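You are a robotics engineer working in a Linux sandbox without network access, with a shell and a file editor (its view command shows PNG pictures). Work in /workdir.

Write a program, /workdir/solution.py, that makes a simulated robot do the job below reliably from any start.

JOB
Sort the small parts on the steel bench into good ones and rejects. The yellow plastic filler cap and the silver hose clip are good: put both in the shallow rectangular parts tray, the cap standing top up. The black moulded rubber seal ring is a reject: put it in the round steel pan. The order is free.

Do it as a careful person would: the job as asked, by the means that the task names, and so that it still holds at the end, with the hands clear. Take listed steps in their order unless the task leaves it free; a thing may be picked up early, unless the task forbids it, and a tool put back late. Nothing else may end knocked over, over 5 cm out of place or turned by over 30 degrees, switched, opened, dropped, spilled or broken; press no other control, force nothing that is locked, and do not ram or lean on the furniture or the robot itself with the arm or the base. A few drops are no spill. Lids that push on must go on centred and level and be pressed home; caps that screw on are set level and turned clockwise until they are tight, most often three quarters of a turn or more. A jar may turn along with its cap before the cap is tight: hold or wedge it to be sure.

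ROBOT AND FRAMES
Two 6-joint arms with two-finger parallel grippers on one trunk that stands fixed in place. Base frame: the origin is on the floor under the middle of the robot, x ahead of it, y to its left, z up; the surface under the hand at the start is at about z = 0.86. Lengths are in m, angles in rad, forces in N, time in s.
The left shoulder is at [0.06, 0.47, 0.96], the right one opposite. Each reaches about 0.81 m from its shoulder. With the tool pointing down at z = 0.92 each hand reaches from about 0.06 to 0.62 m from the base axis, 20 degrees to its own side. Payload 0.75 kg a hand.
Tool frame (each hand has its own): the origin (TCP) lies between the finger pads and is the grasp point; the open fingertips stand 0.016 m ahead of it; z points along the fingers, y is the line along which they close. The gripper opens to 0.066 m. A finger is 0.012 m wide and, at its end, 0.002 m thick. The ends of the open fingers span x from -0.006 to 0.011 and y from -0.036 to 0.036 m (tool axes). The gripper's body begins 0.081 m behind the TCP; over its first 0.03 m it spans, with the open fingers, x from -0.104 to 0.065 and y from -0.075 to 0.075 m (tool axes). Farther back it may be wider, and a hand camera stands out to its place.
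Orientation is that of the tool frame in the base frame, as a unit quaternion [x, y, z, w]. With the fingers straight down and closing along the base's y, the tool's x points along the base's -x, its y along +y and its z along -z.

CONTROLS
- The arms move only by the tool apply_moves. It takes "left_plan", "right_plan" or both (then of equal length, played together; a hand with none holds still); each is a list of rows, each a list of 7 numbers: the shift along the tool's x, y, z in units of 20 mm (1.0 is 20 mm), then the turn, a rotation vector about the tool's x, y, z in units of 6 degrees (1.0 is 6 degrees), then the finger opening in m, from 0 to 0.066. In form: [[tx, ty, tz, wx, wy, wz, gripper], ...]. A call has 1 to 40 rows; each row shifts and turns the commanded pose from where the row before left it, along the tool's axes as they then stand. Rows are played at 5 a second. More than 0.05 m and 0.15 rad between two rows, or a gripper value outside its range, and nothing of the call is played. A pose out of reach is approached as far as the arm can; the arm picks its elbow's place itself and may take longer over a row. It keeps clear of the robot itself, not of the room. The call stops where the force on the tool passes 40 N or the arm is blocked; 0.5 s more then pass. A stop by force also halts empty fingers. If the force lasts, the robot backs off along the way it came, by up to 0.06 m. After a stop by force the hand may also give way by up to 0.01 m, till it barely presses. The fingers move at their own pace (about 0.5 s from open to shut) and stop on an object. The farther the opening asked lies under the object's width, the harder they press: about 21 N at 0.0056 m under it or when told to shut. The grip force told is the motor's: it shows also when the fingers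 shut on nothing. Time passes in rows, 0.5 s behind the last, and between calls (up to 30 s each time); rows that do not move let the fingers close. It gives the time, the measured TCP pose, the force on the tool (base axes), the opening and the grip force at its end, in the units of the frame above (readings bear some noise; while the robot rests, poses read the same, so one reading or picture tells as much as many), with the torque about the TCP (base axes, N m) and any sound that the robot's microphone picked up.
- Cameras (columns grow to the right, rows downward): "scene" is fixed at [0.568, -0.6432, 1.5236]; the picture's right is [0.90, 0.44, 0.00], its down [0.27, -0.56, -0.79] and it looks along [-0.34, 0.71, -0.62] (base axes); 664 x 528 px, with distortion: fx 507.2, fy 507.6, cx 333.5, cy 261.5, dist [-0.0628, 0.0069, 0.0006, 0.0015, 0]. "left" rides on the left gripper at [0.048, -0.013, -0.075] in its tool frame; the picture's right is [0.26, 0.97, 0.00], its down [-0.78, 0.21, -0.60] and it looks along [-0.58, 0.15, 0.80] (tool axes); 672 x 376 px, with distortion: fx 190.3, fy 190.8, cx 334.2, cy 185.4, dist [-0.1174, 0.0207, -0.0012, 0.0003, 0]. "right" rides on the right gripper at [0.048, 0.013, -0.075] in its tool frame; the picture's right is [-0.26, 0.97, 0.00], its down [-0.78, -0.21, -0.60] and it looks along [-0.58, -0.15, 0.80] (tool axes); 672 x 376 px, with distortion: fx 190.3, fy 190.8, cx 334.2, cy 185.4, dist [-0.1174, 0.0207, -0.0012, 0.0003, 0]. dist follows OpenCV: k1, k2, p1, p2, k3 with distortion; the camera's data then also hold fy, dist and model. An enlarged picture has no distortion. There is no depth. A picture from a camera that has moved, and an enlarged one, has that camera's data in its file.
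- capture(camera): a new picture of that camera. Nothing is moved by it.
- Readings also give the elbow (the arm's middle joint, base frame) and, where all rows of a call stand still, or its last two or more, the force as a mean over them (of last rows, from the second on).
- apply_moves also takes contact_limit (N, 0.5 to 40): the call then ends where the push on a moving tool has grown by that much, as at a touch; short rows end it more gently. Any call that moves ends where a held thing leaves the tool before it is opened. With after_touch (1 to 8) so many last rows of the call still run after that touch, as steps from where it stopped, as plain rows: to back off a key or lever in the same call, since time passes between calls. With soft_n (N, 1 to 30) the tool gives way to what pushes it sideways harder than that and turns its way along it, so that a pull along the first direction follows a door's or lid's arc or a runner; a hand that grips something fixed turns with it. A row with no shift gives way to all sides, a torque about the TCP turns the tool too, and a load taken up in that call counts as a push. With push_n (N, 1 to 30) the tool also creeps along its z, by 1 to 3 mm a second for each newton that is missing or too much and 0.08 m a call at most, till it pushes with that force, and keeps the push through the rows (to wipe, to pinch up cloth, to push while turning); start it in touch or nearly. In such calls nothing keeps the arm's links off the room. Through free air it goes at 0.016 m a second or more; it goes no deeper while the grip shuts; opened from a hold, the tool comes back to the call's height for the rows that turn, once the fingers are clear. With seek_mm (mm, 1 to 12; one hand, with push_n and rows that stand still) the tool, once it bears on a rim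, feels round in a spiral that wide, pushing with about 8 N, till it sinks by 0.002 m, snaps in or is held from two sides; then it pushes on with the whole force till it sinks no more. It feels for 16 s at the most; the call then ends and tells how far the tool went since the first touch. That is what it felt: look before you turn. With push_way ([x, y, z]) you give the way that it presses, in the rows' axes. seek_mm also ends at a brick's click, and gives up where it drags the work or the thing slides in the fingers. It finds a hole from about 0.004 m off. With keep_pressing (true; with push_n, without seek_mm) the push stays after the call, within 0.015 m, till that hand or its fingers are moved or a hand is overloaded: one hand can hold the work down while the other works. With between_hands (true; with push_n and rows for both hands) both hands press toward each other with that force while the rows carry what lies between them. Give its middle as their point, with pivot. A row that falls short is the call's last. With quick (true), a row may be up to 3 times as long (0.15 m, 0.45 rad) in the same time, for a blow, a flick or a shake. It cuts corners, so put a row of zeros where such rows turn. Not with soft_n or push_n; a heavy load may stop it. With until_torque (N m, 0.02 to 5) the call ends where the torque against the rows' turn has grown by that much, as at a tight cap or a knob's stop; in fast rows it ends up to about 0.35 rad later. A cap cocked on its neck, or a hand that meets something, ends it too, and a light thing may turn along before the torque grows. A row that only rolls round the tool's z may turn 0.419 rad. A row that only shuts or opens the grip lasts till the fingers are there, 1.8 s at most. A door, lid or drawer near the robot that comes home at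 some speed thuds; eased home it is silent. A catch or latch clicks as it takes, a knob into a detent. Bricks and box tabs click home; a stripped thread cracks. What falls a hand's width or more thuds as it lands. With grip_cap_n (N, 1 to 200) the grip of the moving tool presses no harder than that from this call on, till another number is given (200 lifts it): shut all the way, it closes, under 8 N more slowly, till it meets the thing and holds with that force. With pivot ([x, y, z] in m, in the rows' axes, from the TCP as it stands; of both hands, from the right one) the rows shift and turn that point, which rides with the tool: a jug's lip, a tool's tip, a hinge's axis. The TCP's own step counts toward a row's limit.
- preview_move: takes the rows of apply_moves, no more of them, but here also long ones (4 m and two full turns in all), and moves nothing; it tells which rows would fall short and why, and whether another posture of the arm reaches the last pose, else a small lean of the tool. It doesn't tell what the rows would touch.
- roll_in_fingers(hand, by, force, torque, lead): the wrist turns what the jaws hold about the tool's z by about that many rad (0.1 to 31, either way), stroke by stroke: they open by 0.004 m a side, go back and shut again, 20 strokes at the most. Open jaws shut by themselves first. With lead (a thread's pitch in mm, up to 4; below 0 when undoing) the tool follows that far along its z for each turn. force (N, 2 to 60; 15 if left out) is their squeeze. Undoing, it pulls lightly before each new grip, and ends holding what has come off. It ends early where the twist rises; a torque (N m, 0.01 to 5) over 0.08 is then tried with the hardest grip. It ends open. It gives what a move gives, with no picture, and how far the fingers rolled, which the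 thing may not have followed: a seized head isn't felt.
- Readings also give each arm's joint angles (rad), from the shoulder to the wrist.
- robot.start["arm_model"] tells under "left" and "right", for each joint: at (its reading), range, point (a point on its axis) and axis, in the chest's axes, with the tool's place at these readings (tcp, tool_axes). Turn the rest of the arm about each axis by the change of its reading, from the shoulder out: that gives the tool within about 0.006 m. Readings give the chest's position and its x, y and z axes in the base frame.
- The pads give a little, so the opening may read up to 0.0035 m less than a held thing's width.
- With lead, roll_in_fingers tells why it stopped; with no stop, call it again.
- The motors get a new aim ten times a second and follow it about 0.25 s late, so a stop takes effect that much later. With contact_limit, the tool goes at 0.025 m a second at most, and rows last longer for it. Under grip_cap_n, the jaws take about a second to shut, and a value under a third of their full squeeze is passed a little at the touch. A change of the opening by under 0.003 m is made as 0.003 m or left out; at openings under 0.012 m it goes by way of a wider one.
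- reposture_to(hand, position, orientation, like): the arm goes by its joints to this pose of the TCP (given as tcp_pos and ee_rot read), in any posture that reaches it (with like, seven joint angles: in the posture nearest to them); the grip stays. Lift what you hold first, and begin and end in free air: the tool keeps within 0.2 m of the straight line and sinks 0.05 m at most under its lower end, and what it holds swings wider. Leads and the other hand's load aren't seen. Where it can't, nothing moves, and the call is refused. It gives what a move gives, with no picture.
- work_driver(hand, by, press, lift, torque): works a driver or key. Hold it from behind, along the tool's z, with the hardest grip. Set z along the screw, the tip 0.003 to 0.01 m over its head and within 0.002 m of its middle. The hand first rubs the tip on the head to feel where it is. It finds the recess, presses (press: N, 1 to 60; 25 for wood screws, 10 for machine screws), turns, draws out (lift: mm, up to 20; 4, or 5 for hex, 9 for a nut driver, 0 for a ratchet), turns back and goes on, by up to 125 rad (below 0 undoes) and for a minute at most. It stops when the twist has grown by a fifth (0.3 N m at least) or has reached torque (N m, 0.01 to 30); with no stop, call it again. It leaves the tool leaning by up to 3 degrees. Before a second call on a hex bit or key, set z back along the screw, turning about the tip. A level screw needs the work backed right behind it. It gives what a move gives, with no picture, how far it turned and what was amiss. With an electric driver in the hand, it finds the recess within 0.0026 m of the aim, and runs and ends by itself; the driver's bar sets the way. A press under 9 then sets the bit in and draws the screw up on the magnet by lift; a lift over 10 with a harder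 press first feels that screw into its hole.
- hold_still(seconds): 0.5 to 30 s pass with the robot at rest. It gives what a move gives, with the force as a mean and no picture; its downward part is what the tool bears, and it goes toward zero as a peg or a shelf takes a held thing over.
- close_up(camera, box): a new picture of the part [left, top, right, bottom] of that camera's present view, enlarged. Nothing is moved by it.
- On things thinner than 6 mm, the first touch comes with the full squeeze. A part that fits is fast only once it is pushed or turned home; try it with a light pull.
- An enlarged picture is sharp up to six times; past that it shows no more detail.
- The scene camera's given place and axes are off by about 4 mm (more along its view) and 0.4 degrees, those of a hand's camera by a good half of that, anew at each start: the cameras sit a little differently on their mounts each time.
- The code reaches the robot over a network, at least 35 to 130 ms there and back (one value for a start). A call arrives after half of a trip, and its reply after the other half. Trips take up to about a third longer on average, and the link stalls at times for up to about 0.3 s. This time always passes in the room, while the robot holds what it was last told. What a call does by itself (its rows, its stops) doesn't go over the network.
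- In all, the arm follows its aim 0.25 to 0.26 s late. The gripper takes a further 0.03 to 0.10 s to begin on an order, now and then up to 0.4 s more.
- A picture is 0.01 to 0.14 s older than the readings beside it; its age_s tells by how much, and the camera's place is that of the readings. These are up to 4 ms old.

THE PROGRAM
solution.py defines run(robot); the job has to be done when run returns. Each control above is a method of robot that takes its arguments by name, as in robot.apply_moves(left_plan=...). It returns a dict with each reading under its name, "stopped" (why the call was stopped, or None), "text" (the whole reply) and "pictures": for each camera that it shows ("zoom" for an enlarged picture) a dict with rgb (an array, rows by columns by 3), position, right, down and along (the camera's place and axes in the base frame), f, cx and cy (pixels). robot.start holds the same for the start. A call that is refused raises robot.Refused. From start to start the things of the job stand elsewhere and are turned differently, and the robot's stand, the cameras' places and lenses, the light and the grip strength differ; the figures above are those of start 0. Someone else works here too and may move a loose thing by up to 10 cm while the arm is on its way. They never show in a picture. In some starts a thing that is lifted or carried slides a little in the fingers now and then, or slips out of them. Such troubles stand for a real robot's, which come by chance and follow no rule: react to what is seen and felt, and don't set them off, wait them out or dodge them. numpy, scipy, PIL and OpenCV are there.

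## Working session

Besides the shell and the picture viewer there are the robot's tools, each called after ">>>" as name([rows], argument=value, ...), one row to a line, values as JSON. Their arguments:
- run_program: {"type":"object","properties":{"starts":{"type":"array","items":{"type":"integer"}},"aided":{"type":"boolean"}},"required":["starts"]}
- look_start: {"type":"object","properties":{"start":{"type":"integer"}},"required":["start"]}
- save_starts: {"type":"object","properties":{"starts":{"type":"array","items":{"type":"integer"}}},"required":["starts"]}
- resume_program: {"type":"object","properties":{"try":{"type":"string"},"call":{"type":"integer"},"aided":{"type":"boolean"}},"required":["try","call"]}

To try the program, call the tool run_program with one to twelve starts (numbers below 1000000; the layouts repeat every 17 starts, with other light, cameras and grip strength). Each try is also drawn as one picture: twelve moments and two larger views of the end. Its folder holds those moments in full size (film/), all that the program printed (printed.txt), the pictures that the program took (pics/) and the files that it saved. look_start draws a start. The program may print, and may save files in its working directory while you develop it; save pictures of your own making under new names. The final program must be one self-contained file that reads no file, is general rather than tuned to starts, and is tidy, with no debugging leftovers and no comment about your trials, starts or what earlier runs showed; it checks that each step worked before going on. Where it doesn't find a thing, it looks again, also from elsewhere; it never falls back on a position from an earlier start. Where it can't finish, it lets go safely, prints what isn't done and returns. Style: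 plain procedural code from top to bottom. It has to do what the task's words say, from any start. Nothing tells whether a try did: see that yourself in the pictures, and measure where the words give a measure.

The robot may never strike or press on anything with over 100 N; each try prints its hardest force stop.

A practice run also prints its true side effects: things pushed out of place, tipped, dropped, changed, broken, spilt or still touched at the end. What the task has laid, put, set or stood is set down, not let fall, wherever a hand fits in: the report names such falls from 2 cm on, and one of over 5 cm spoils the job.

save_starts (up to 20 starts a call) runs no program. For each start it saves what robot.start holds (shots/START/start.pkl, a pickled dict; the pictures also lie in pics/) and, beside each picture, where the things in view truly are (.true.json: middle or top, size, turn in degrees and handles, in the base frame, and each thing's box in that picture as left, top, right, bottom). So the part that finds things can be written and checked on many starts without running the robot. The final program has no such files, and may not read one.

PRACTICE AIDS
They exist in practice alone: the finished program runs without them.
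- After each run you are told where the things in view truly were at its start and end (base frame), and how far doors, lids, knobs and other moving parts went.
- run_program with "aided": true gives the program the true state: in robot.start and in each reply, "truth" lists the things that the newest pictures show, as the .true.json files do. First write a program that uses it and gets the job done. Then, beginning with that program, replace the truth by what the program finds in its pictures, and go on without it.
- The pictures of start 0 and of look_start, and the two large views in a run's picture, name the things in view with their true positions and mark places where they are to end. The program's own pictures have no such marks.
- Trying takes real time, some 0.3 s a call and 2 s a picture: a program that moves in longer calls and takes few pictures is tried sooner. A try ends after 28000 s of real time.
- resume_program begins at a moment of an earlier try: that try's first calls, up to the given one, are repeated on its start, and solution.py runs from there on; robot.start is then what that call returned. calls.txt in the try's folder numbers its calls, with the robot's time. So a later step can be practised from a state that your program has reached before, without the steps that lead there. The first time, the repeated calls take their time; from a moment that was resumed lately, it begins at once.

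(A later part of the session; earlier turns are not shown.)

View /tmp/a.png

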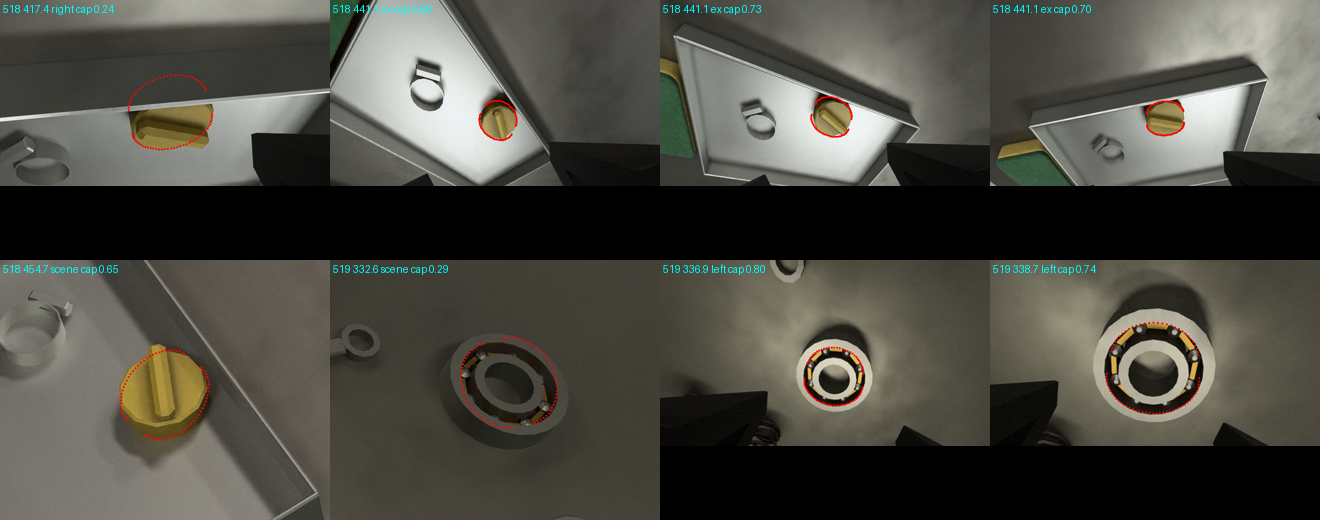

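```bash
cd /workdir/dev; cat p1_head.py p2_see.py
```

```text
"""Sorts the filler cap and the hose clip into the parts tray and the seal ring into the pan.

A thing is kept as [x, y, z, yaw, tilt] in the base frame: z is the surface under it, and a tilted part's
axis leans toward its yaw. A stance of a hand is [x, y, z, yaw, lean]. The scene camera finds the things;
the hand's own camera then takes out the arm's error.
"""
import cv2
import numpy as np
from scipy.spatial.transform import Rotation

BENCH = 0.86
WHOLE_BENCH = np.array([0.47, 0.06, BENCH]), (0.28, 0.54)
BENCH_FRONT = np.array([0.38, 0.04, BENCH]), (0.21, 0.52)
SHOULDER = {"left": np.array([0.06, 0.47, 0.96]), "right": np.array([0.06, -0.47, 0.96])}
WRIST_TO_TCP = 0.2
ARM_REACH = 0.597
FULL_GAP = 0.066
VIEW_HEIGHT = 0.085
SEARCH_HEIGHT = 0.17
LEAST_LEAN, MOST_LEAN = np.radians([-35, 55])
ROUNDS = 18
TRIES_A_PART = 8

GOAL = {"cap": "tray", "clip": "tray", "seal": "pan"}
HALF_SIDES = {"tray": np.array([0.13, 0.08]), "sponge": np.array([0.045, 0.03])}
RADIUS = {"cap": 0.024, "clip": 0.018, "seal": 0.036, "pan": 0.076}
HEIGHT = {"cap": 0.026, "clip": 0.012, "seal": 0.010, "pan": 0.065, "tray": 0.030, "sponge": 0.032}
WALL_HEIGHT = {"cap": 0.015, "clip": 0.012, "seal": 0.010}
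HELD_GAP = {"cap": (0.038, 0.052), "clip": (0.027, 0.052), "seal": (0.004, 0.017)}
FLOOR_THICKNESS = 0.003

# Level edges of each thing, the clearest first: radius or half sides, height, where it shows (1 on the side
# that faces the camera, -1 on the far side, 0 all round) and its step from inside out (1 down, -1 up, 0 either).
EDGES = {
    "pan": [(0.0755, 0.065, 0, 0), (0.072, 0.0, 1, 0), (0.069, 0.003, -1, 0)],
    "tray": [((0.1295, 0.0795), 0.030, 0, 0), ((0.13, 0.08), 0.0, 1, 0), ((0.128, 0.078), 0.003, -1, 0)],
    "sponge": [((0.044, 0.029), 0.032, -1, 1), ((0.045, 0.03), 0.024, 1, 1)],
    "cap": [(0.0234, 0.0, 1, 1), (0.0234, 0.0142, -1, 1)],
    "seal": [(0.0356, 0.010, 0, 0), (0.032, 0.010, 0, -1), (0.0237, 0.0, -1, 1), (0.0237, 0.009, 1, 1),
             (0.0356, 0.0, 1, -1)],
    "clip": [(0.0172, 0.012, 0, 0), (0.0166, 0.012, -1, -1), (0.0177, 0.012, 1, 1), (0.0177, 0.0, 1, 0),
             (0.0167, 0.0, -1, 0)],
}
# The share of a thing's edges that has to show for it to count as found, and the share that leaves no doubt.
LEAST_PROOF = {"pan": 0.42, "tray": 0.42, "sponge": 0.5, "cap": 0.48, "seal": 0.54, "clip": 0.62}
SURE_PROOF = 0.76
SEARCH_PROOF = 0.58
# The cap's rib and the clip's screw housing: distance from the centre, height of the axis, half length.
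BARS = {"cap": (0.0, 0.021, 0.018), "clip": (0.021, 0.006, 0.011)}
RIB_PROOF = 0.25
# How a part may lie after a slip, as height and tilt: leaning, on its side, on the sponge or on the pan's rim.
ODD_WAYS = [(0.0, 0.45), (0.0, 0.8), (0.0, 1.17), (0.0, np.pi / 2), (HEIGHT["sponge"], 0.0), (HEIGHT["pan"], 0.0)]


# ---------------------------------------------------------------- geometry

def heading(yaw):
    return np.array([np.cos(yaw), np.sin(yaw), 0.0])


def wrap(angle):
    return (angle + np.pi) % (2 * np.pi) - np.pi


def circle(count):
    return np.array([heading(a) for a in np.linspace(0, 2 * np.pi, count, endpoint=False)])


def unit(vectors):
    return vectors / np.linalg.norm(vectors, axis=-1, keepdims=True)


def shifted(things, shift):
    return {name: thing + [*shift, 0, 0] for name, thing in things.items()}


def without(things, name):
    return {other: thing for other, thing in things.items() if other != name}


def lift(name, tilt):
    """How much higher the middle of a tilted part lies than that of a level one."""
    if not tilt:
        return 0.0
    half = WALL_HEIGHT[name] / 2
    return max(RADIUS[name] * np.sin(tilt) + half * abs(np.cos(tilt)), (half - HEIGHT[name]) * np.cos(tilt)) - half


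def middle_and_axes(name, thing):
    middle = thing[:3] + [0, 0, WALL_HEIGHT.get(name, 0) / 2 + lift(name, thing[4])]
    return middle, Rotation.from_euler("ZY", thing[3:5]).as_matrix()


def outside_by(name, thing, points):
    """Horizontal distance of points from a thing's outline, negative inside."""
    c, s = np.cos(thing[3]), np.sin(thing[3])
    local = (np.asarray(points)[..., :2] - thing[:2]) @ np.array([[c, -s], [s, c]])
    if name in HALF_SIDES:
        return (np.abs(local) - HALF_SIDES[name]).max(-1)
    distance = np.linalg.norm(local, axis=-1) - RADIUS[name]
    if name == "clip":
        distance = np.minimum(distance, (np.abs(local - [0.023, 0]) - [0.005, 0.011]).max(-1))
    return distance


def perched(thing):
    return thing[2] > BENCH + 0.02


def lies_in(things, name, vessel):
    if name not in things or vessel not in things or perched(things[name]):
        return False
    return outside_by(vessel, things[vessel], things[name]) < 0.008 - RADIUS[name]


def clearance(points, things):
    """The least room between each set of points and the things."""
    room = np.full(points.shape[:-2], 1.0)
    for name, thing in things.items():
        aside = outside_by(name, thing, points)
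        if name in GOAL.values():
            aside = np.abs(aside + 0.002) - 0.002
        above = points[..., 2] - thing[2] - HEIGHT[name] - 2 * lift(name, thing[4])
        room = np.minimum(room, np.maximum(aside, above).min(-1))
    return room


def tool_axes(yaw, lean):
    """The tool pointing down and leaning forward, with its camera's side turned away from the heading."""
    return Rotation.from_euler("ZY", [yaw, -lean]).as_matrix() @ np.diag([-1.0, 1.0, -1.0])


def azimuth(hand, point):
    return np.arctan2(point[1] - SHOULDER[hand][1], point[0] - SHOULDER[hand][0])


def stretch(hand, tcp, axes):
    return np.linalg.norm(tcp - WRIST_TO_TCP * axes[:, 2] - SHOULDER[hand], axis=-1)


def gripper_points(gap):
    """Points on the fingers and on the front of the gripper's body, in tool axes."""
    points = [(x, y, -0.081) for x in (-0.03, 0.04) for y in np.linspace(-0.075, 0.075, 9)]
    points += [(x, y, -0.078) for x in (-0.104, -0.07, 0.052, 0.065) for y in (-0.025, 0, 0.025)]
    for back in np.linspace(0, 0.09, 16):
        near, far = np.interp(back, [0, 0.066], [0.011, 0.034]), np.interp(back, [0, 0.066], [-0.004, -0.018])
        thickness = np.interp(back, [0, 0.046], [0.003, 0.022])
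        points += [(x, side * (gap / 2 + thickness), 0.016 - back) for x in (near, far) for side in (1, -1)]
    return np.array(points)


def jaw_points(gap):
    """Points that the fingertips sweep as they shut, in tool axes."""
    return np.array([(x, y, 0.016) for x in (-0.004, 0.011) for y in np.linspace(-gap / 2, gap / 2, 24)])


def tcp_for(grip, place, axes):
    """Where the TCP is when the pads hold the part by its wall and the fingertips reach down to the wall's foot."""
    tip_depth = max(-axes[2] @ [x, 0, 0.016] for x in (0.0, 0.009))
    pad = axes @ [0.004, grip["shift"], 0]
    pad += axes[:, 2] * (WALL_HEIGHT[grip["name"]] / 2 - tip_depth - pad[2]) / axes[2, 2]
    return place + [-pad[0], -pad[1], tip_depth + lift(grip["name"], grip["tilt"])]


def stance_for(grip, place, yaw):
    return np.array([*tcp_for(grip, place[:3], tool_axes(yaw, grip["lean"])), yaw, grip["lean"]])


def at_release(grip):
    """The grip after the hand has swung to take tilt out of the part."""
    return dict(grip, lean=grip["lean"] + grip["swing"], tilt=grip["tilt"] - abs(grip["swing"]))


def raised(stance, height, back=0.0):
    return stance + [*([0, 0, height] - back * heading(stance[3])), 0, 0]


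def drawn_back(stance, height):
    return raised(stance, height, height * np.tan(stance[4]))


def aimed_at(hand, place, back, aside):
    """A stance within reach, at least so far back from a place and to its side, whose fingers point at it."""
    outward = azimuth(hand, place)
    for back in np.arange(back, 0.4, 0.01):
        lean = np.arctan(np.hypot(back, aside) / SEARCH_HEIGHT)
        stance = drawn_back(np.array([*place, outward + np.arctan2(aside, back), lean]), SEARCH_HEIGHT)
        if stretch(hand, stance[:3], tool_axes(*stance[3:])) < ARM_REACH - 0.01:
            break
    return stance


# ---------------------------------------------------------------- seeing

def project(picture, points):
    d = points - picture["position"]
    depth = np.maximum(d @ picture["along"], 0.005)
    x, y = d @ picture["right"] / depth, d @ picture["down"] / depth
    if "dist" in picture:
        k1, k2, p1, p2, k3 = picture["dist"]
        r2 = x * x + y * y
        gain = 1 + r2 * (k1 + r2 * (k2 + r2 * k3))
        x, y = x * gain + 2 * p1 * x * y + p2 * (r2 + 2 * x * x), y * gain + p1 * (r2 + 2 * y * y) + 2 * p2 * x * y
    return np.stack([picture["f"] * x + picture["cx"], picture.get("fy", picture["f"]) * y + picture["cy"]], -1)


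def pixel_size(picture, point):
    return np.linalg.norm(point - picture["position"]) / picture["f"]


def shade(picture, name, blur):
    """The picture in the one channel that shows this thing best: yellowness, greenness or brightness."""
    rgb = cv2.GaussianBlur(picture["rgb"].astype(np.float32), (0, 0), max(blur, 0.5)) + 8
    r, g, b = rgb.transpose(2, 0, 1)
    if name == "cap":
        return 2 * (np.minimum(r, 1.15 * g) - b) / rgb.max(2)
    if name == "sponge":
        return 2 * (g - np.maximum(r, b)) / rgb.max(2)
    return np.log(rgb.mean(2))


def sample(picture, image, points):
    """The image's values at a two-dimensional array of points, NaN outside the picture."""
    uv = np.clip(project(picture, points), -9, 9999).astype(np.float32)
    return cv2.remap(image, uv[..., 0], uv[..., 1], cv2.INTER_LINEAR, borderValue=np.nan)


def edge_points(size, height):
    """Points round a circle or rectangle and their outward normals."""
    if np.isscalar(size):
        return size * circle(72) + [0, 0, height], circle(72)
    points, normals = [], []
    for k in range(4):
        out, half = size[k % 2], size[1 - k % 2] - 0.006
        for s in np.linspace(-half, half, int(half / 0.003)):
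            normals.append(heading(k * np.pi / 2))
            points.append(out * normals[-1] + s * heading((k + 1) * np.pi / 2) + [0, 0, height])
    return np.array(points), np.array(normals)


def outline(picture, name, middle, axes):
    """For each edge of the thing: the points of it that the camera sees, and their tangents."""
    facing = np.copysign(1, axes[:, 2] @ (picture["position"] - middle))
    edges = []
    for size, height, side, _ in EDGES[name]:
        points, normals = (v @ axes.T for v in edge_points(size, facing * (height - WALL_HEIGHT.get(name, 0) / 2)))
        shown = side * np.sum(normals * (picture["position"] - middle - points), 1) >= 0
        edges.append((middle + points[shown], np.cross(facing * axes[:, 2], normals[shown])))
    return edges


def lies_at(name, tilt):
    """The (yaw, tilt) pairs in which the thing's edges look different at this tilt."""
    yaws = np.arange(0, 180, 3) if name in HALF_SIDES else np.arange(0, 360, 15) if tilt else [0]
    return [(yaw, tilt) for yaw in np.radians(yaws)]


def openness(picture, middle, axes):
    """The weight of a view of a part: little where it is seen edge-on, as any straight double edge looks like that."""
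    return min(abs(axes[:, 2] @ unit(picture["position"] - middle)), 0.6) + 0.02


def edge_scores(picture, name, lies, centre, counts, cell):
    """For each lie: how well the thing's edges match at each cell of a level grid, and the weight of this view."""
    camera, tilt = picture["position"], lies[0][1]
    pad = int((3 if tilt else 1.25) * np.max(EDGES[name][0][0]) / cell) + 2
    xs, ys = [c + cell * np.arange(-count - pad, count + pad + 1) for c, count in zip(centre, counts)]
    image = shade(picture, name, 0.5 * cell / pixel_size(picture, centre))
    levels = [centre[2] + height + lift(name, tilt) for _, height, _, _ in EDGES[name]]
    fields = []
    for level in levels:
        grid = np.stack(np.broadcast_arrays(xs[None], ys[:, None], level), -1)
        gy, gx = np.nan_to_num(np.gradient(sample(picture, image, grid)))
        field = cv2.GaussianBlur(np.dstack([gy * gy - gx * gx, -2 * gx * gy, gx * gx + gy * gy]), (0, 0), 1.0)
        fields.append([field[..., k] / (field[..., 2] + 0.025 ** 2) for k in (0, 1)])
    for lie in lies:
        middle, axes = middle_and_axes(name, np.array([*centre, *lie]))
        score = np.zeros((2 * counts[1] + 1, 2 * counts[0] + 1), np.float32)
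        for field, level, (points, tangents) in zip(fields, levels, outline(picture, name, middle, axes)):
            here, ahead = (camera + (p - camera) * (level - camera[2]) / (p[:, 2:] - camera[2]) - centre
                           for p in (points, points + 0.0001 * tangents))
            cells = np.clip(np.round(here[:, :2] / cell).astype(int) + pad, 0, 2 * pad)
            for (col, row), angle in zip(cells, 2 * np.arctan2(*(ahead - here).T[1::-1])):
                window = slice(row, row + score.shape[0]), slice(col, col + score.shape[1])
                cv2.scaleAdd(field[0][window], np.cos(angle), score, score)
                cv2.scaleAdd(field[1][window], np.sin(angle), score, score)
        yield score, openness(picture, middle, axes)


def candidates(pictures, name, lies, centre, half, count, apart):
    """[x, y, z, yaw, tilt, score] where the thing matches best in a window; several views may differ a little."""
    finest, slack = (0.0006, 1) if len(pictures) == 1 else (0.0012, 13)
    cell = max(np.max(EDGES[name][0][0]) / 45, 0.5 * pixel_size(pictures[0], centre), finest)
    counts = [int(h / cell) for h in half]
    xs, ys = [c + cell * np.arange(-count, count + 1) for c, count in zip(centre, counts)]
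    best, best_lie = np.full((len(ys), len(xs)), -np.inf), np.zeros((len(ys), len(xs), 2))
    for lie, *views in zip(lies, *(edge_scores(picture, name, lies, centre, counts, cell) for picture in pictures)):
        score = sum(weight * cv2.dilate(one, np.ones((slack, slack), np.uint8)) for one, weight in views)
        score /= max(sum(weight for _, weight in views), 0.3 * len(views))
        best_lie[score > best] = lie
        best = np.maximum(best, score)
    found = []
    for _ in range(count):
        row, col = np.unravel_index(best.argmax(), best.shape)
        found.append(np.array([xs[col], ys[row], centre[2], *best_lie[row, col], best[row, col]]))
        best[np.hypot(xs[None] - xs[col], ys[:, None] - ys[row]) < apart] = -np.inf
    return found


def edge_strength(picture, image, points, normals, offsets, width, sign):
    """For each point and each offset along its normal: how strong an edge or bright line crosses there."""
    def at(distance):
        return sample(picture, image, points[:, None] + normals[:, None] * (offsets + distance)[None, :, None])
    step = at(-width) - at(width)
    if sign:
        return np.nan_to_num(sign * step)
    return np.nan_to_num(np.maximum(np.abs(step), 2 * (at(0) - np.maximum(at(2 * width), at(-2 * width)))))


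def thing_from(name, middle, axes):
    """A thing's entry; a slant within the hand camera's own error counts as level."""
    up = axes[:, 2] * (1 if name == "cap" else np.copysign(1, axes[2, 2]))
    if abs(up[2]) > np.cos(0.25) or name not in GOAL:
        yaw, tilt = np.arctan2(axes[1, 0], axes[0, 0]), 0.0 if up[2] > 0 else np.pi
    else:
        yaw, tilt = np.arctan2(up[1], up[0]), np.arccos(up[2])
    return np.array([*middle[:2], middle[2] - WALL_HEIGHT.get(name, 0) / 2 - lift(name, tilt), yaw, tilt])


def fit(picture, name, guess, loose):
    """Draws the thing's edges onto those in the picture; if loose, its height and tilt may change too."""
    middle, axes = middle_and_axes(name, guess)
    pixel = pixel_size(picture, middle)
    width = max(0.0006, 0.9 * pixel)
    image = shade(picture, name, 0.5 * width / pixel)
    play = 0.15 if guess[4] else 0.06
    stiffness = np.diag(np.array([0.01, 0.01, *([0.008, play, play] if loose else [1e-5] * 3), 0.1]) ** -2)
    total = np.zeros(6)
    for span in (4, 4, 3, 3, 2, 2, 1.5, 1.5):
        offsets = np.linspace(-span, span, 25) * width
        rows, misses, weights, proofs = [], [], [], []
        for (points, along), (*_, sign) in zip(outline(picture, name, middle, axes), EDGES[name]):
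            if not len(points):
                continue
            across = unit(np.cross(along, picture["position"] - points))
            strength = edge_strength(picture, image, points, across, offsets, width, sign)
            peak = strength.argmax(1)
            seen = points + across * offsets[peak, None]
            rows.append(np.hstack([across, np.cross(points - middle, across)]))
            misses.append(offsets[peak])
            weights.append(np.clip(strength.max(1) / 0.12, 0, 1) * (peak > 0) * (peak < len(offsets) - 1))
            lengthwise = np.abs(edge_strength(picture, image, seen, along, np.zeros(1), width, 1)[:, 0])
            proofs.append(np.clip((strength.max(1) - 1.5 * lengthwise) / (0.2 if sign else 0.08), 0, 1) * (weights[-1] > 0))
        rows, misses, weights = np.vstack(rows), np.concatenate(misses), np.concatenate(weights)
        change = np.zeros(6)
        for _ in range(4):
            trust = weights / (1 + ((misses - rows @ change) / (0.3 * span * width)) ** 2) / (2 * width) ** 2
            change = np.linalg.solve(rows.T @ (rows * trust[:, None]) + stiffness, rows.T @ (trust * misses) - stiffness @ total)
        total += change
        middle += change[:3]
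        axes = Rotation.from_rotvec(change[3:]).as_matrix() @ axes
    return dict(thing=thing_from(name, middle, axes), middle=middle, axes=axes, picture=picture,
                weight=openness(picture, middle, axes),
                proof=(proofs[0].mean() + np.concatenate(proofs).mean()) / 2)


def best_fit(picture, name, lies, centre, half, loose):
    levels = np.linspace(-0.012, 0.012, 7) if loose else [0.0]
    apart = np.max(EDGES[name][0][0]) / 8
    guesses = [guess for level in levels
               for guess in candidates([picture], name, lies, centre + [0, 0, level], (half, half), 4, apart)]
    guesses.sort(key=lambda guess: -guess[5])
    return max((fit(picture, name, guess, loose) for guess in guesses[:4]), key=lambda match: match["proof"])


def bar_turn(name, match):
    """The turn about the part's axis at which its six-sided bar shows on the camera's side, and how clearly."""
    distance, height, half = BARS[name]
    picture, middle, axes = match["picture"], match["middle"], match["axes"]
    up = np.copysign(1, axes[:, 2] @ (picture["position"] - middle)) * axes[:, 2]
    width = max(0.0005, 0.9 * pixel_size(picture, middle))
    image = shade(picture, None, 0.5 * width / pixel_size(picture, middle))
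    corners = np.radians([0, 60, 120] if distance else [0, 60, 120, 180])
    turns = np.radians(np.arange(0, 360, 3))
    scores = []
    for turn in turns:
        out, along = axes @ heading(turn), axes @ heading(turn + np.pi / 2)
        line = middle + out * distance + up * (height - WALL_HEIGHT[name] / 2) + np.linspace(-0.85, 0.85, 12)[:, None] * half * along
        points = np.vstack([line + 0.0053 * (np.cos(c) * out + np.sin(c) * up) for c in corners])
        across = unit(np.cross(along, picture["position"] - points))
        step = edge_strength(picture, image, points, across, np.linspace(-1.5, 1.5, 7) * width, width, 1)
        scores.append(np.abs(np.clip(step / 0.12, -1, 1).reshape(len(corners), 12, -1).mean(1)).max(1).mean())
    scores = (np.roll(scores, 1) + scores + np.roll(scores, -1)) / 3
    return turns[scores.argmax()], scores.max()


def rib_along_axis(matches):
    """Whether the cap's rib is on the side that the fitted axis points to.

    Seen from the side, the rib sticks out of the body's outline; seen from the front, its edges show on the face.
    """
    facings = [match["axes"][:, 2] @ unit(match["picture"]["position"] - match["middle"]) for match in matches]
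    if np.abs(facings).min() > 0.45 or abs(matches[0]["axes"][2, 2]) > 0.8:
        front = np.abs(facings).argmax()
        return (bar_turn("cap", matches[front])[1] > RIB_PROOF) == (facings[front] > 0)
    _, height, half = BARS["cap"]
    disc = np.linspace(0.1, 1, 8)[:, None, None] * half * circle(36) + [0, 0, height - WALL_HEIGHT["cap"] / 2]
    yellow = [[np.nanmean(sample(match["picture"], shade(match["picture"], "cap", 1), match["middle"] + side * disc @ match["axes"].T))
               for side in (1, -1)] for match in matches]
    trace("rib", yellow=str(np.round(np.array(yellow)@[1,-1],2)), facings=str(np.round(facings,2)))
    return np.subtract(*yellow[np.abs(facings).argmin()]) > 0


def read_off(name, matches):
    """The thing as these views of it show it, with the side of the cap's rib and the way of the clip's housing."""
    best = max(matches, key=lambda match: match["proof"] * match["weight"])
    middle = np.average([match["middle"] for match in matches], 0, [match["proof"] ** 2 + 1e-6 for match in matches])
    axes = best["axes"]
    if name == "cap" and not rib_along_axis(matches):
        axes = axes @ np.diag([1, -1, -1])
    if name == "clip":
        axes = axes @ Rotation.from_euler("z", bar_turn(name, best)[0]).as_matrix()
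    return thing_from(name, middle, axes)


def capture(robot, camera):
    return robot.capture(camera=camera)["pictures"][camera]


def enlarge(robot, camera, overview, name, centre, margin):
    """A close-up of the thing's surroundings, or the overview itself where these lie outside it."""
    ring = centre + (np.linalg.norm(EDGES[name][0][0]) + margin) * circle(12)
    uv = project(overview, np.vstack([ring, ring + [0, 0, HEIGHT[name]]]))
    corner = np.array(overview["rgb"].shape[1::-1]) - 1
    first, last = np.clip(uv.min(0), 0, corner), np.clip(uv.max(0), 0, corner)
    if (last - first).min() < 16:
        return overview
    return robot.close_up(camera=camera, box=[int(v) for v in (*first, *last)])["pictures"]["zoom"]


def find(robot, overview, name, centre, half, known):
    """Tries the likeliest places of a window in close-ups of the scene; gives the best match, or None."""
    best, lies = None, lies_at(name, 0.0)
    margin = np.max(EDGES[name][0][0]) / 4 + 0.006
    for guess in candidates([overview], name, lies, centre, half, 5 if name == "clip" else 2, margin + 0.01):
        if on_other_part(name, guess, known):
            continue
        picture = enlarge(robot, "scene", overview, name, guess[:3], margin + 0.012)
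        match = best_fit(picture, name, lies, guess[:3], margin, False)
        trace("cand", camera="scene", name=name, guess=guess, match=match)
        if match["proof"] > (best["proof"] if best else LEAST_PROOF[name]):
            best = match
        if match["proof"] > SURE_PROOF:
            break
    return best


def on_other_part(name, place, known):
    return any(outside_by(other, known[other], place) < 0 for other in known if other in GOAL and other != name)


def examine(pictures, name, centre, half):
    """The thing, lying in whatever way fits these views best, and the proof of it; lying level is the likeliest."""
    options, proofs, ranks = [], [], []
    for height, tilt in [(0.0, 0.0)] + (ODD_WAYS if name in GOAL else []):
        for guess in candidates(pictures, name, lies_at(name, tilt), centre + [0, 0, height], (half, half), 2, 0.025):
            options.append([best_fit(picture, name, [guess[3:5]], guess[:3], 0.016, True) for picture in pictures])
            weights = np.array([match["weight"] for match in options[-1]])
            proofs.append(weights @ [match["proof"] for match in options[-1]] / max(weights.sum(), 0.9))
            ranks.append(proofs[-1] - (0.07 if height or tilt else 0.0))
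    trace("examine", name=name, centre=centre, options=options, proofs=ranks)
    return read_off(name, options[np.argmax(ranks)]), proofs[np.argmax(ranks)]


def scene_place(robot, overview, name, thing):
    """The thing at the place where the scene camera shows it lying this way, else as it is."""
    picture = enlarge(robot, "scene", overview, name, thing[:3], 0.042 + lift(name, thing[4]))
    match = best_fit(picture, name, [thing[3:5]], thing[:3], 0.03, False)
    trace("look", camera="scene", name=name, guess=thing, match=match)
    return np.array([*match["middle"][:2], *thing[2:]]) if match["proof"] > LEAST_PROOF[name] else thing


def new_place(robot, vessel, thing):
    """Where the vessel stands if the scene camera shows it better elsewhere than where it stood, else None."""
    overview = capture(robot, "scene")
    old = fit(overview, vessel, thing, False)
    guesses = candidates([overview], vessel, lies_at(vessel, 0.0), thing[:3], (0.12, 0.12), 6, 0.015)
    new = max((fit(overview, vessel, guess, False) for guess in guesses), key=lambda match: match["proof"])
    trace("look", camera="scene", name=vessel, guess=thing, match=old)
    trace("look", camera="scene", name=vessel, guess=thing, match=new)
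    if new["proof"] > max(old["proof"] + 0.1, 0.35):
        return new["thing"]
    return None


def look(robot, hand, name, expected, half):
    """The thing as the hand's camera shows it, or None unless it lies about where and how it is expected."""
    picture = capture(robot, hand)
    if name in GOAL:
        picture = enlarge(robot, hand, picture, name, expected[:3], half + lift(name, expected[4]))
    match = best_fit(picture, name, [expected[3:5]], expected[:3], half, True)
    trace("look", camera=hand, name=name, guess=expected, match=match)
    thing = match["thing"] if expected[4] else read_off(name, [match])
    if match["proof"] > LEAST_PROOF[name] * (0.8 if expected[4] else 1) and abs(thing[4] - expected[4]) < 0.35:
        return thing
    return None
```

```bash
cd /workdir/dev; cat p3_plan.py p4_move.py
```

```text
# ---------------------------------------------------------------- planning

def grips(name, part, yaw):
    """The ways to hold a part at this yaw: shift of its centre along the tool's y, gripped width, cost."""
    if name == "seal":
        return [(0.030, 0.012, 0.0), (-0.030, 0.012, 0.0)]
    if name == "cap" or part[4]:
        return [(0.0, 0.046, 0.0)]
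    across = np.sin(part[3] - yaw)
    if abs(across) < 0.5:
        return [(0.0, 0.035, 2 * across ** 2)]
    if abs(across) > 0.97:
        return [(-0.005 * np.sign(across), 0.046, 0.7)]
    return []


def righting(name, part, yaw, lean):
    """The change of lean that leaves a tilted part nearly level, else on its side, else as it is, and its cost."""
    tilt = part[4]
    if not tilt:
        return 0.0, 0.0
    way = np.copysign(1, -lean if tilt == np.pi else np.cos(yaw - part[3]))
    edge_on = 8 * max(1 - abs(np.cos(tilt + way * (lean + 0.3))) / 0.3, 0)
    slant = edge_on + (12 * (tilt + way * lean) ** 2 if name == "seal" else 0.0)
    for left, cost in ((0.2, 0), (0.5, 1), (0.8, 4), (1.58, 15)):
        if left < tilt and LEAST_LEAN <= lean + way * (tilt - left) <= MOST_LEAN:
            return way * (tilt - left), cost + slant
    return 0.0, 40 + slant


def crowding(room, wanted):
    return 3 * np.clip(1 - room / wanted, 0, None) ** 2 + 1e4 * np.clip(0.002 - room, 0, None)


def strain(hand, tcp, axes, rise):
    reach = stretch(hand, tcp + [0, 0, rise], axes)
    return np.where(reach < ARM_REACH, np.clip((reach - 0.55) / 0.035, 0, None) ** 2, np.inf)


def best_grips(name, things, hand, lean, failed):
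    """For this hand and lean, the best yaw for each way to hold the part; a tilted one goes by its level diameter."""
    part, others = things[name], without(things, name)
    vessels = {vessel: things[vessel] for vessel in GOAL.values() if vessel in things}
    turns = np.radians(np.arange(-100, 101, 10))
    if 0 < part[4] < np.pi:
        turns = wrap(part[3] - azimuth(hand, part) + np.array([0, np.pi]))
    best = {}
    for turn in turns[np.abs(turns) < 2]:
        yaw = azimuth(hand, part) + turn
        axes = tool_axes(yaw, lean)
        swing, swing_cost = righting(name, part, yaw, lean)
        for shift, width, cost in grips(name, part, yaw):
            gap = min(width + 0.021, FULL_GAP)
            grip = dict(name=name, hand=hand, yaw=yaw, lean=lean, tilt=part[4], swing=swing, shift=shift, width=width, gap=gap)
            tcp = tcp_for(grip, part[:3], axes)
            if clearance(tcp + jaw_points(gap) @ axes.T, vessels) < 0:
                continue
            room = clearance(tcp + np.vstack([gripper_points(gap), jaw_points(gap)]) @ axes.T, others)
            cost += swing_cost + 4 * lean ** 2 + 0.25 * turn ** 2 + crowding(room, 0.02) + strain(hand, tcp, axes, 0.06)
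            cost += sum(old["name"] == name and old["hand"] == hand and abs(old["yaw"] - yaw) < 0.4 for old in failed)
            if cost < best.get(shift, {"cost": np.inf})["cost"]:
                best[shift] = dict(grip, cost=cost)
    return list(best.values())


def bench_spots(things):
    """Places that are surely on the bench, as they lie between the things that stand on it."""
    places = [np.array([*thing[:2], BENCH]) for thing in things.values()]
    return np.vstack([np.linspace(a, b, 9) for k, a in enumerate(places) for b in places[:k + 1]])


def spots_in(goal, things, bench):
    """The places on the bench, or a grid of places on the floor of the tray or pan."""
    if goal == "bench":
        return bench
    centre, yaw = things[goal][:3] + [0, 0, FLOOR_THICKNESS], things[goal][3]
    half = HALF_SIDES[goal] - 0.04 if goal in HALF_SIDES else (0.02, 0.02)
    along, across = np.meshgrid(*[np.arange(-h, h + 0.001, 0.01) for h in half])
    return centre + along.reshape(-1, 1) * heading(yaw) + across.reshape(-1, 1) * heading(yaw + np.pi / 2)


def place_costs(grip, goal, things, bench):
    """For each spot of the goal: the cost of setting the part down there from this grip, and the best yaw."""
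    name, hand, held = grip["name"], grip["hand"], at_release(grip)
    spots, others = spots_in(goal, things, bench), without(things, name)
    part_room = clearance(spots[:, None] + circle(16) * (0.028 if name == "clip" else RADIUS[name]), others)
    shape = gripper_points(grip["width"] + 0.012)
    costs, yaws = np.full(len(spots), np.inf), np.zeros(len(spots))
    for turn in np.radians(np.arange(-90, 91, 15)):
        yaw = azimuth(hand, spots.mean(0)) + turn
        axes = tool_axes(yaw, held["lean"])
        tcps = tcp_for(held, spots, axes)
        cost = 0.25 * turn ** 2 + strain(hand, tcps, axes, 0.02)
        able = np.isfinite(cost)
        room = np.minimum(part_room[able], clearance(tcps[able, None] + shape @ axes.T, others))
        cost[able] += crowding(room - 0.006, 0.022)
        yaws[cost < costs] = yaw
        costs = np.minimum(costs, cost)
    if goal == "bench":
        costs += crowding(part_room, 0.07) + (0 if grip["tilt"] else 300 * spots[:, 1] ** 2)
        for vessel in set(GOAL.values()) & set(things):
            costs[outside_by(vessel, things[vessel], spots) < 0] = np.inf
    return costs, yaws


def plan(name, goal, things, bench, bias, failed, leave_room):
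    """The cheapest grip that both takes the part and sets it down in the goal, or None."""
    views = {hand: shifted(things, bias[hand]) for hand in SHOULDER}
    leans = np.linspace(LEAST_LEAN, MOST_LEAN, 19) if things[name][4] else np.radians(np.arange(0, 46, 5))
    options = [grip for hand in SHOULDER for lean in leans for grip in best_grips(name, views[hand], hand, lean, failed)]
    if not options:
        return None
    costs = np.array([grip["cost"] + place_costs(grip, goal, views[grip["hand"]], bench)[0] for grip in options])
    reserve = 0.0
    if leave_room:
        spots = spots_in(goal, things, bench)
        apart = np.linalg.norm(spots[:, None] - spots, axis=-1) > 0.075
        reserve = np.minimum(np.where(apart, costs.min(0), np.inf).min(1), 100)
    option, spot = np.unravel_index((costs + reserve).argmin(), costs.shape)
    if np.isinf(costs[option, spot]):
        return None
    return dict(options[option], goal=goal, bench=bench, reserve=reserve, total=costs[option, spot])


def setbacks(name, failed):
    return sum(job["name"] == name for job in failed)


def next_job(todo, things, bench, bias, failed):
    """The plan for the easiest part; one that is tilted, or that no hand can bring all the way, goes by the bench."""
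    jobs = []
    for name in todo:
        if name not in things or GOAL[name] not in things or setbacks(name, failed) >= TRIES_A_PART:
            continue
        shared = sum(GOAL[other] == GOAL[name] for other in todo) > 1
        job = None if things[name][4] else plan(name, GOAL[name], things, bench, bias, failed, shared)
        if job is None or job["total"] > 60:
            relay = plan(name, "bench", things, bench, bias, failed, False)
            if relay and (job is None or relay["total"] + 60 < job["total"]):
                job = relay
        if job:
            jobs.append(job)
    return min(jobs, key=lambda job: (setbacks(job["name"], failed) // 3, not job["tilt"], job["total"]), default=None)


def best_place(job, things):
    """The spot in the goal and the hand's stance there, or None where it is out of reach."""
    costs, yaws = place_costs(job, job["goal"], things, job["bench"])
    index = (costs + job["reserve"]).argmin()
    if np.isinf(costs[index]):
        return None
    spot = spots_in(job["goal"], things, job["bench"])[index]
    return spot, stance_for(at_release(job), spot, yaws[index])


def carry_height(job, start, end, things):
    """How far above the two stances the part and the gripper pass clear of everything between them."""
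    ring = circle(12) * (RADIUS[job["name"]] + 0.03)
    widest = dict(job, tilt=min(job["tilt"], np.pi / 2))
    points = []
    for stance in np.linspace(start, end, 40):
        axes = tool_axes(*stance[3:])
        foot = stance[:3] - tcp_for(widest, np.zeros(3), axes)
        points += [foot + ring, stance[:3] + gripper_points(job["width"]) @ axes.T]
    points, others = np.vstack(points), without(things, job["name"])
    for height in np.arange(0.03, 0.13, 0.005):
        if clearance(points + [0, 0, height], others) > 0.024:
            break
    return height


# ---------------------------------------------------------------- moving

def pose_of(now, hand):
    return np.array(now[hand + "_tcp_pos"]), Rotation.from_quat(now[hand + "_ee_rot"]).as_matrix()


def stance_of(now, hand):
    tcp, axes = pose_of(now, hand)
    outward = azimuth(hand, tcp)
    yaw = outward + wrap(np.arctan2(-axes[0, 1], axes[1, 1]) - outward)
    return np.array([*tcp, yaw, np.arctan2(axes[:, 2] @ heading(yaw), -axes[2, 2])])


def gap_of(now, hand):
    return float(np.clip(now[hand + "_finger_gap"], 0, FULL_GAP))


def within_reach(hand, stance):
    """The stance, drawn toward the shoulder as far as the arm needs."""
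    stance, axes = np.array(stance, float), tool_axes(*stance[3:])
    back = heading(azimuth(hand, stance[:3] - WRIST_TO_TCP * axes[:, 2]))
    for _ in range(150):
        if stretch(hand, stance[:3], axes) < ARM_REACH:
            break
        stance[:3] -= 0.002 * back
    return stance


def go(robot, now, hand, stance, gap, step):
    """Plays the way from where the hand is read to be to the stance; false if the robot stopped it."""
    here, axes = pose_of(now, hand)
    start = stance_of(now, hand)
    count = int(np.ceil(max(np.linalg.norm(stance[:3] - here) / step, np.linalg.norm(stance[3:] - start[3:]) / 0.1, 1)))
    rows = []
    for between in np.linspace(start, stance, count + 1)[1:]:
        there, next_axes = within_reach(hand, between)[:3], tool_axes(*between[3:])
        shift, turn = axes.T @ (there - here), Rotation.from_matrix(axes.T @ next_axes).as_rotvec()
        pieces = int(max(np.linalg.norm(shift) / 0.048, np.linalg.norm(turn) / 0.145)) + 1
        rows += [[*(shift / pieces / 0.02).tolist(), *(np.degrees(turn) / pieces / 6).tolist(), float(gap)]] * pieces
        here, axes = there, next_axes
    for first in range(0, len(rows), 40):
        now.update(robot.apply_moves(**{hand + "_plan": rows[first:first + 40]}))
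        if now["stopped"]:
            return False
    return True


def move(robot, now, hand, stance, gap, tolerance=0.012, step=0.025):
    """Goes to the stance and makes up for what the soft joints fall short; true if the hand got there."""
    stance = within_reach(hand, stance)
    stops = 0
    for _ in range(5):
        stops += not go(robot, now, hand, stance, gap, step)
        off = stance_of(now, hand) - stance
        miss = np.linalg.norm(off[:3]) + 0.05 * np.linalg.norm(off[3:])
        if miss < tolerance or stops > 2:
            break
    return miss < tolerance + 0.01


def set_gap(robot, now, hand, gap):
    now.update(robot.apply_moves(**{hand + "_plan": [[0, 0, 0, 0, 0, 0, float(min(gap, FULL_GAP))]] * 3}))


def rise(robot, now, hand, level, gap):
    """Lifts the hand straight up to the level, slowly at first."""
    stance = stance_of(now, hand)
    for height, step in ((min(0.04, level - stance[2]), 0.012), (level - stance[2], 0.025)):
        if stance_of(now, hand)[2] < stance[2] + height - 0.006:
            move(robot, now, hand, raised(stance, height), gap, step=step)


def lower(robot, now, hand, stance, gap, to_touch=True):
    """Lowers the hand till it no longer follows, or else along its fingers to the stance; gives its height over that."""
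    lag = 0.0
    for _ in range(36):
        here = stance_of(now, hand)
        step = 0.003 if lag else np.clip(0.6 * (here[2] - stance[2] - 0.002), 0.003, 0.015)
        line = (raised if to_touch else drawn_back)(stance, here[2] - step - stance[2])
        aim = here + 0.7 * (within_reach(hand, line) - here)
        aim[2] = here[2] - step
        stopped = not go(robot, now, hand, aim, gap, 0.008)
        above = stance_of(now, hand)[2] - stance[2]
        sunk = here[2] - stance[2] - above
        pressing = now[hand + "_wrist_force"][2] > 16
        if stopped and (lag or gap_of(now, hand) < 0.003):
            break
        lag = lag + step - sunk if sunk < 0.3 * step and not stopped else 0.0
        if lag > (0.0045 if above < 0.006 or pressing else 0.026):
            go(robot, now, hand, raised(stance_of(now, hand), 0.8 * lag), gap, 0.008)
            break
        if above < (-0.025 if to_touch else 0.001):
            break
    return above


def park(robot, now, hand):
    """Takes the empty hand up and to its own side, out of the scene camera's view of the bench."""
    side = np.sign(SHOULDER[hand][1])
    stance = np.array([0.26, 0.53 * side, 1.12, 0.3 * side, 0.0])
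    if np.linalg.norm(stance_of(now, hand)[:3] - stance[:3]) > 0.04:
        rise(robot, now, hand, 0.975, gap_of(now, hand))
        move(robot, now, hand, stance, FULL_GAP, 0.03, 0.035)
```

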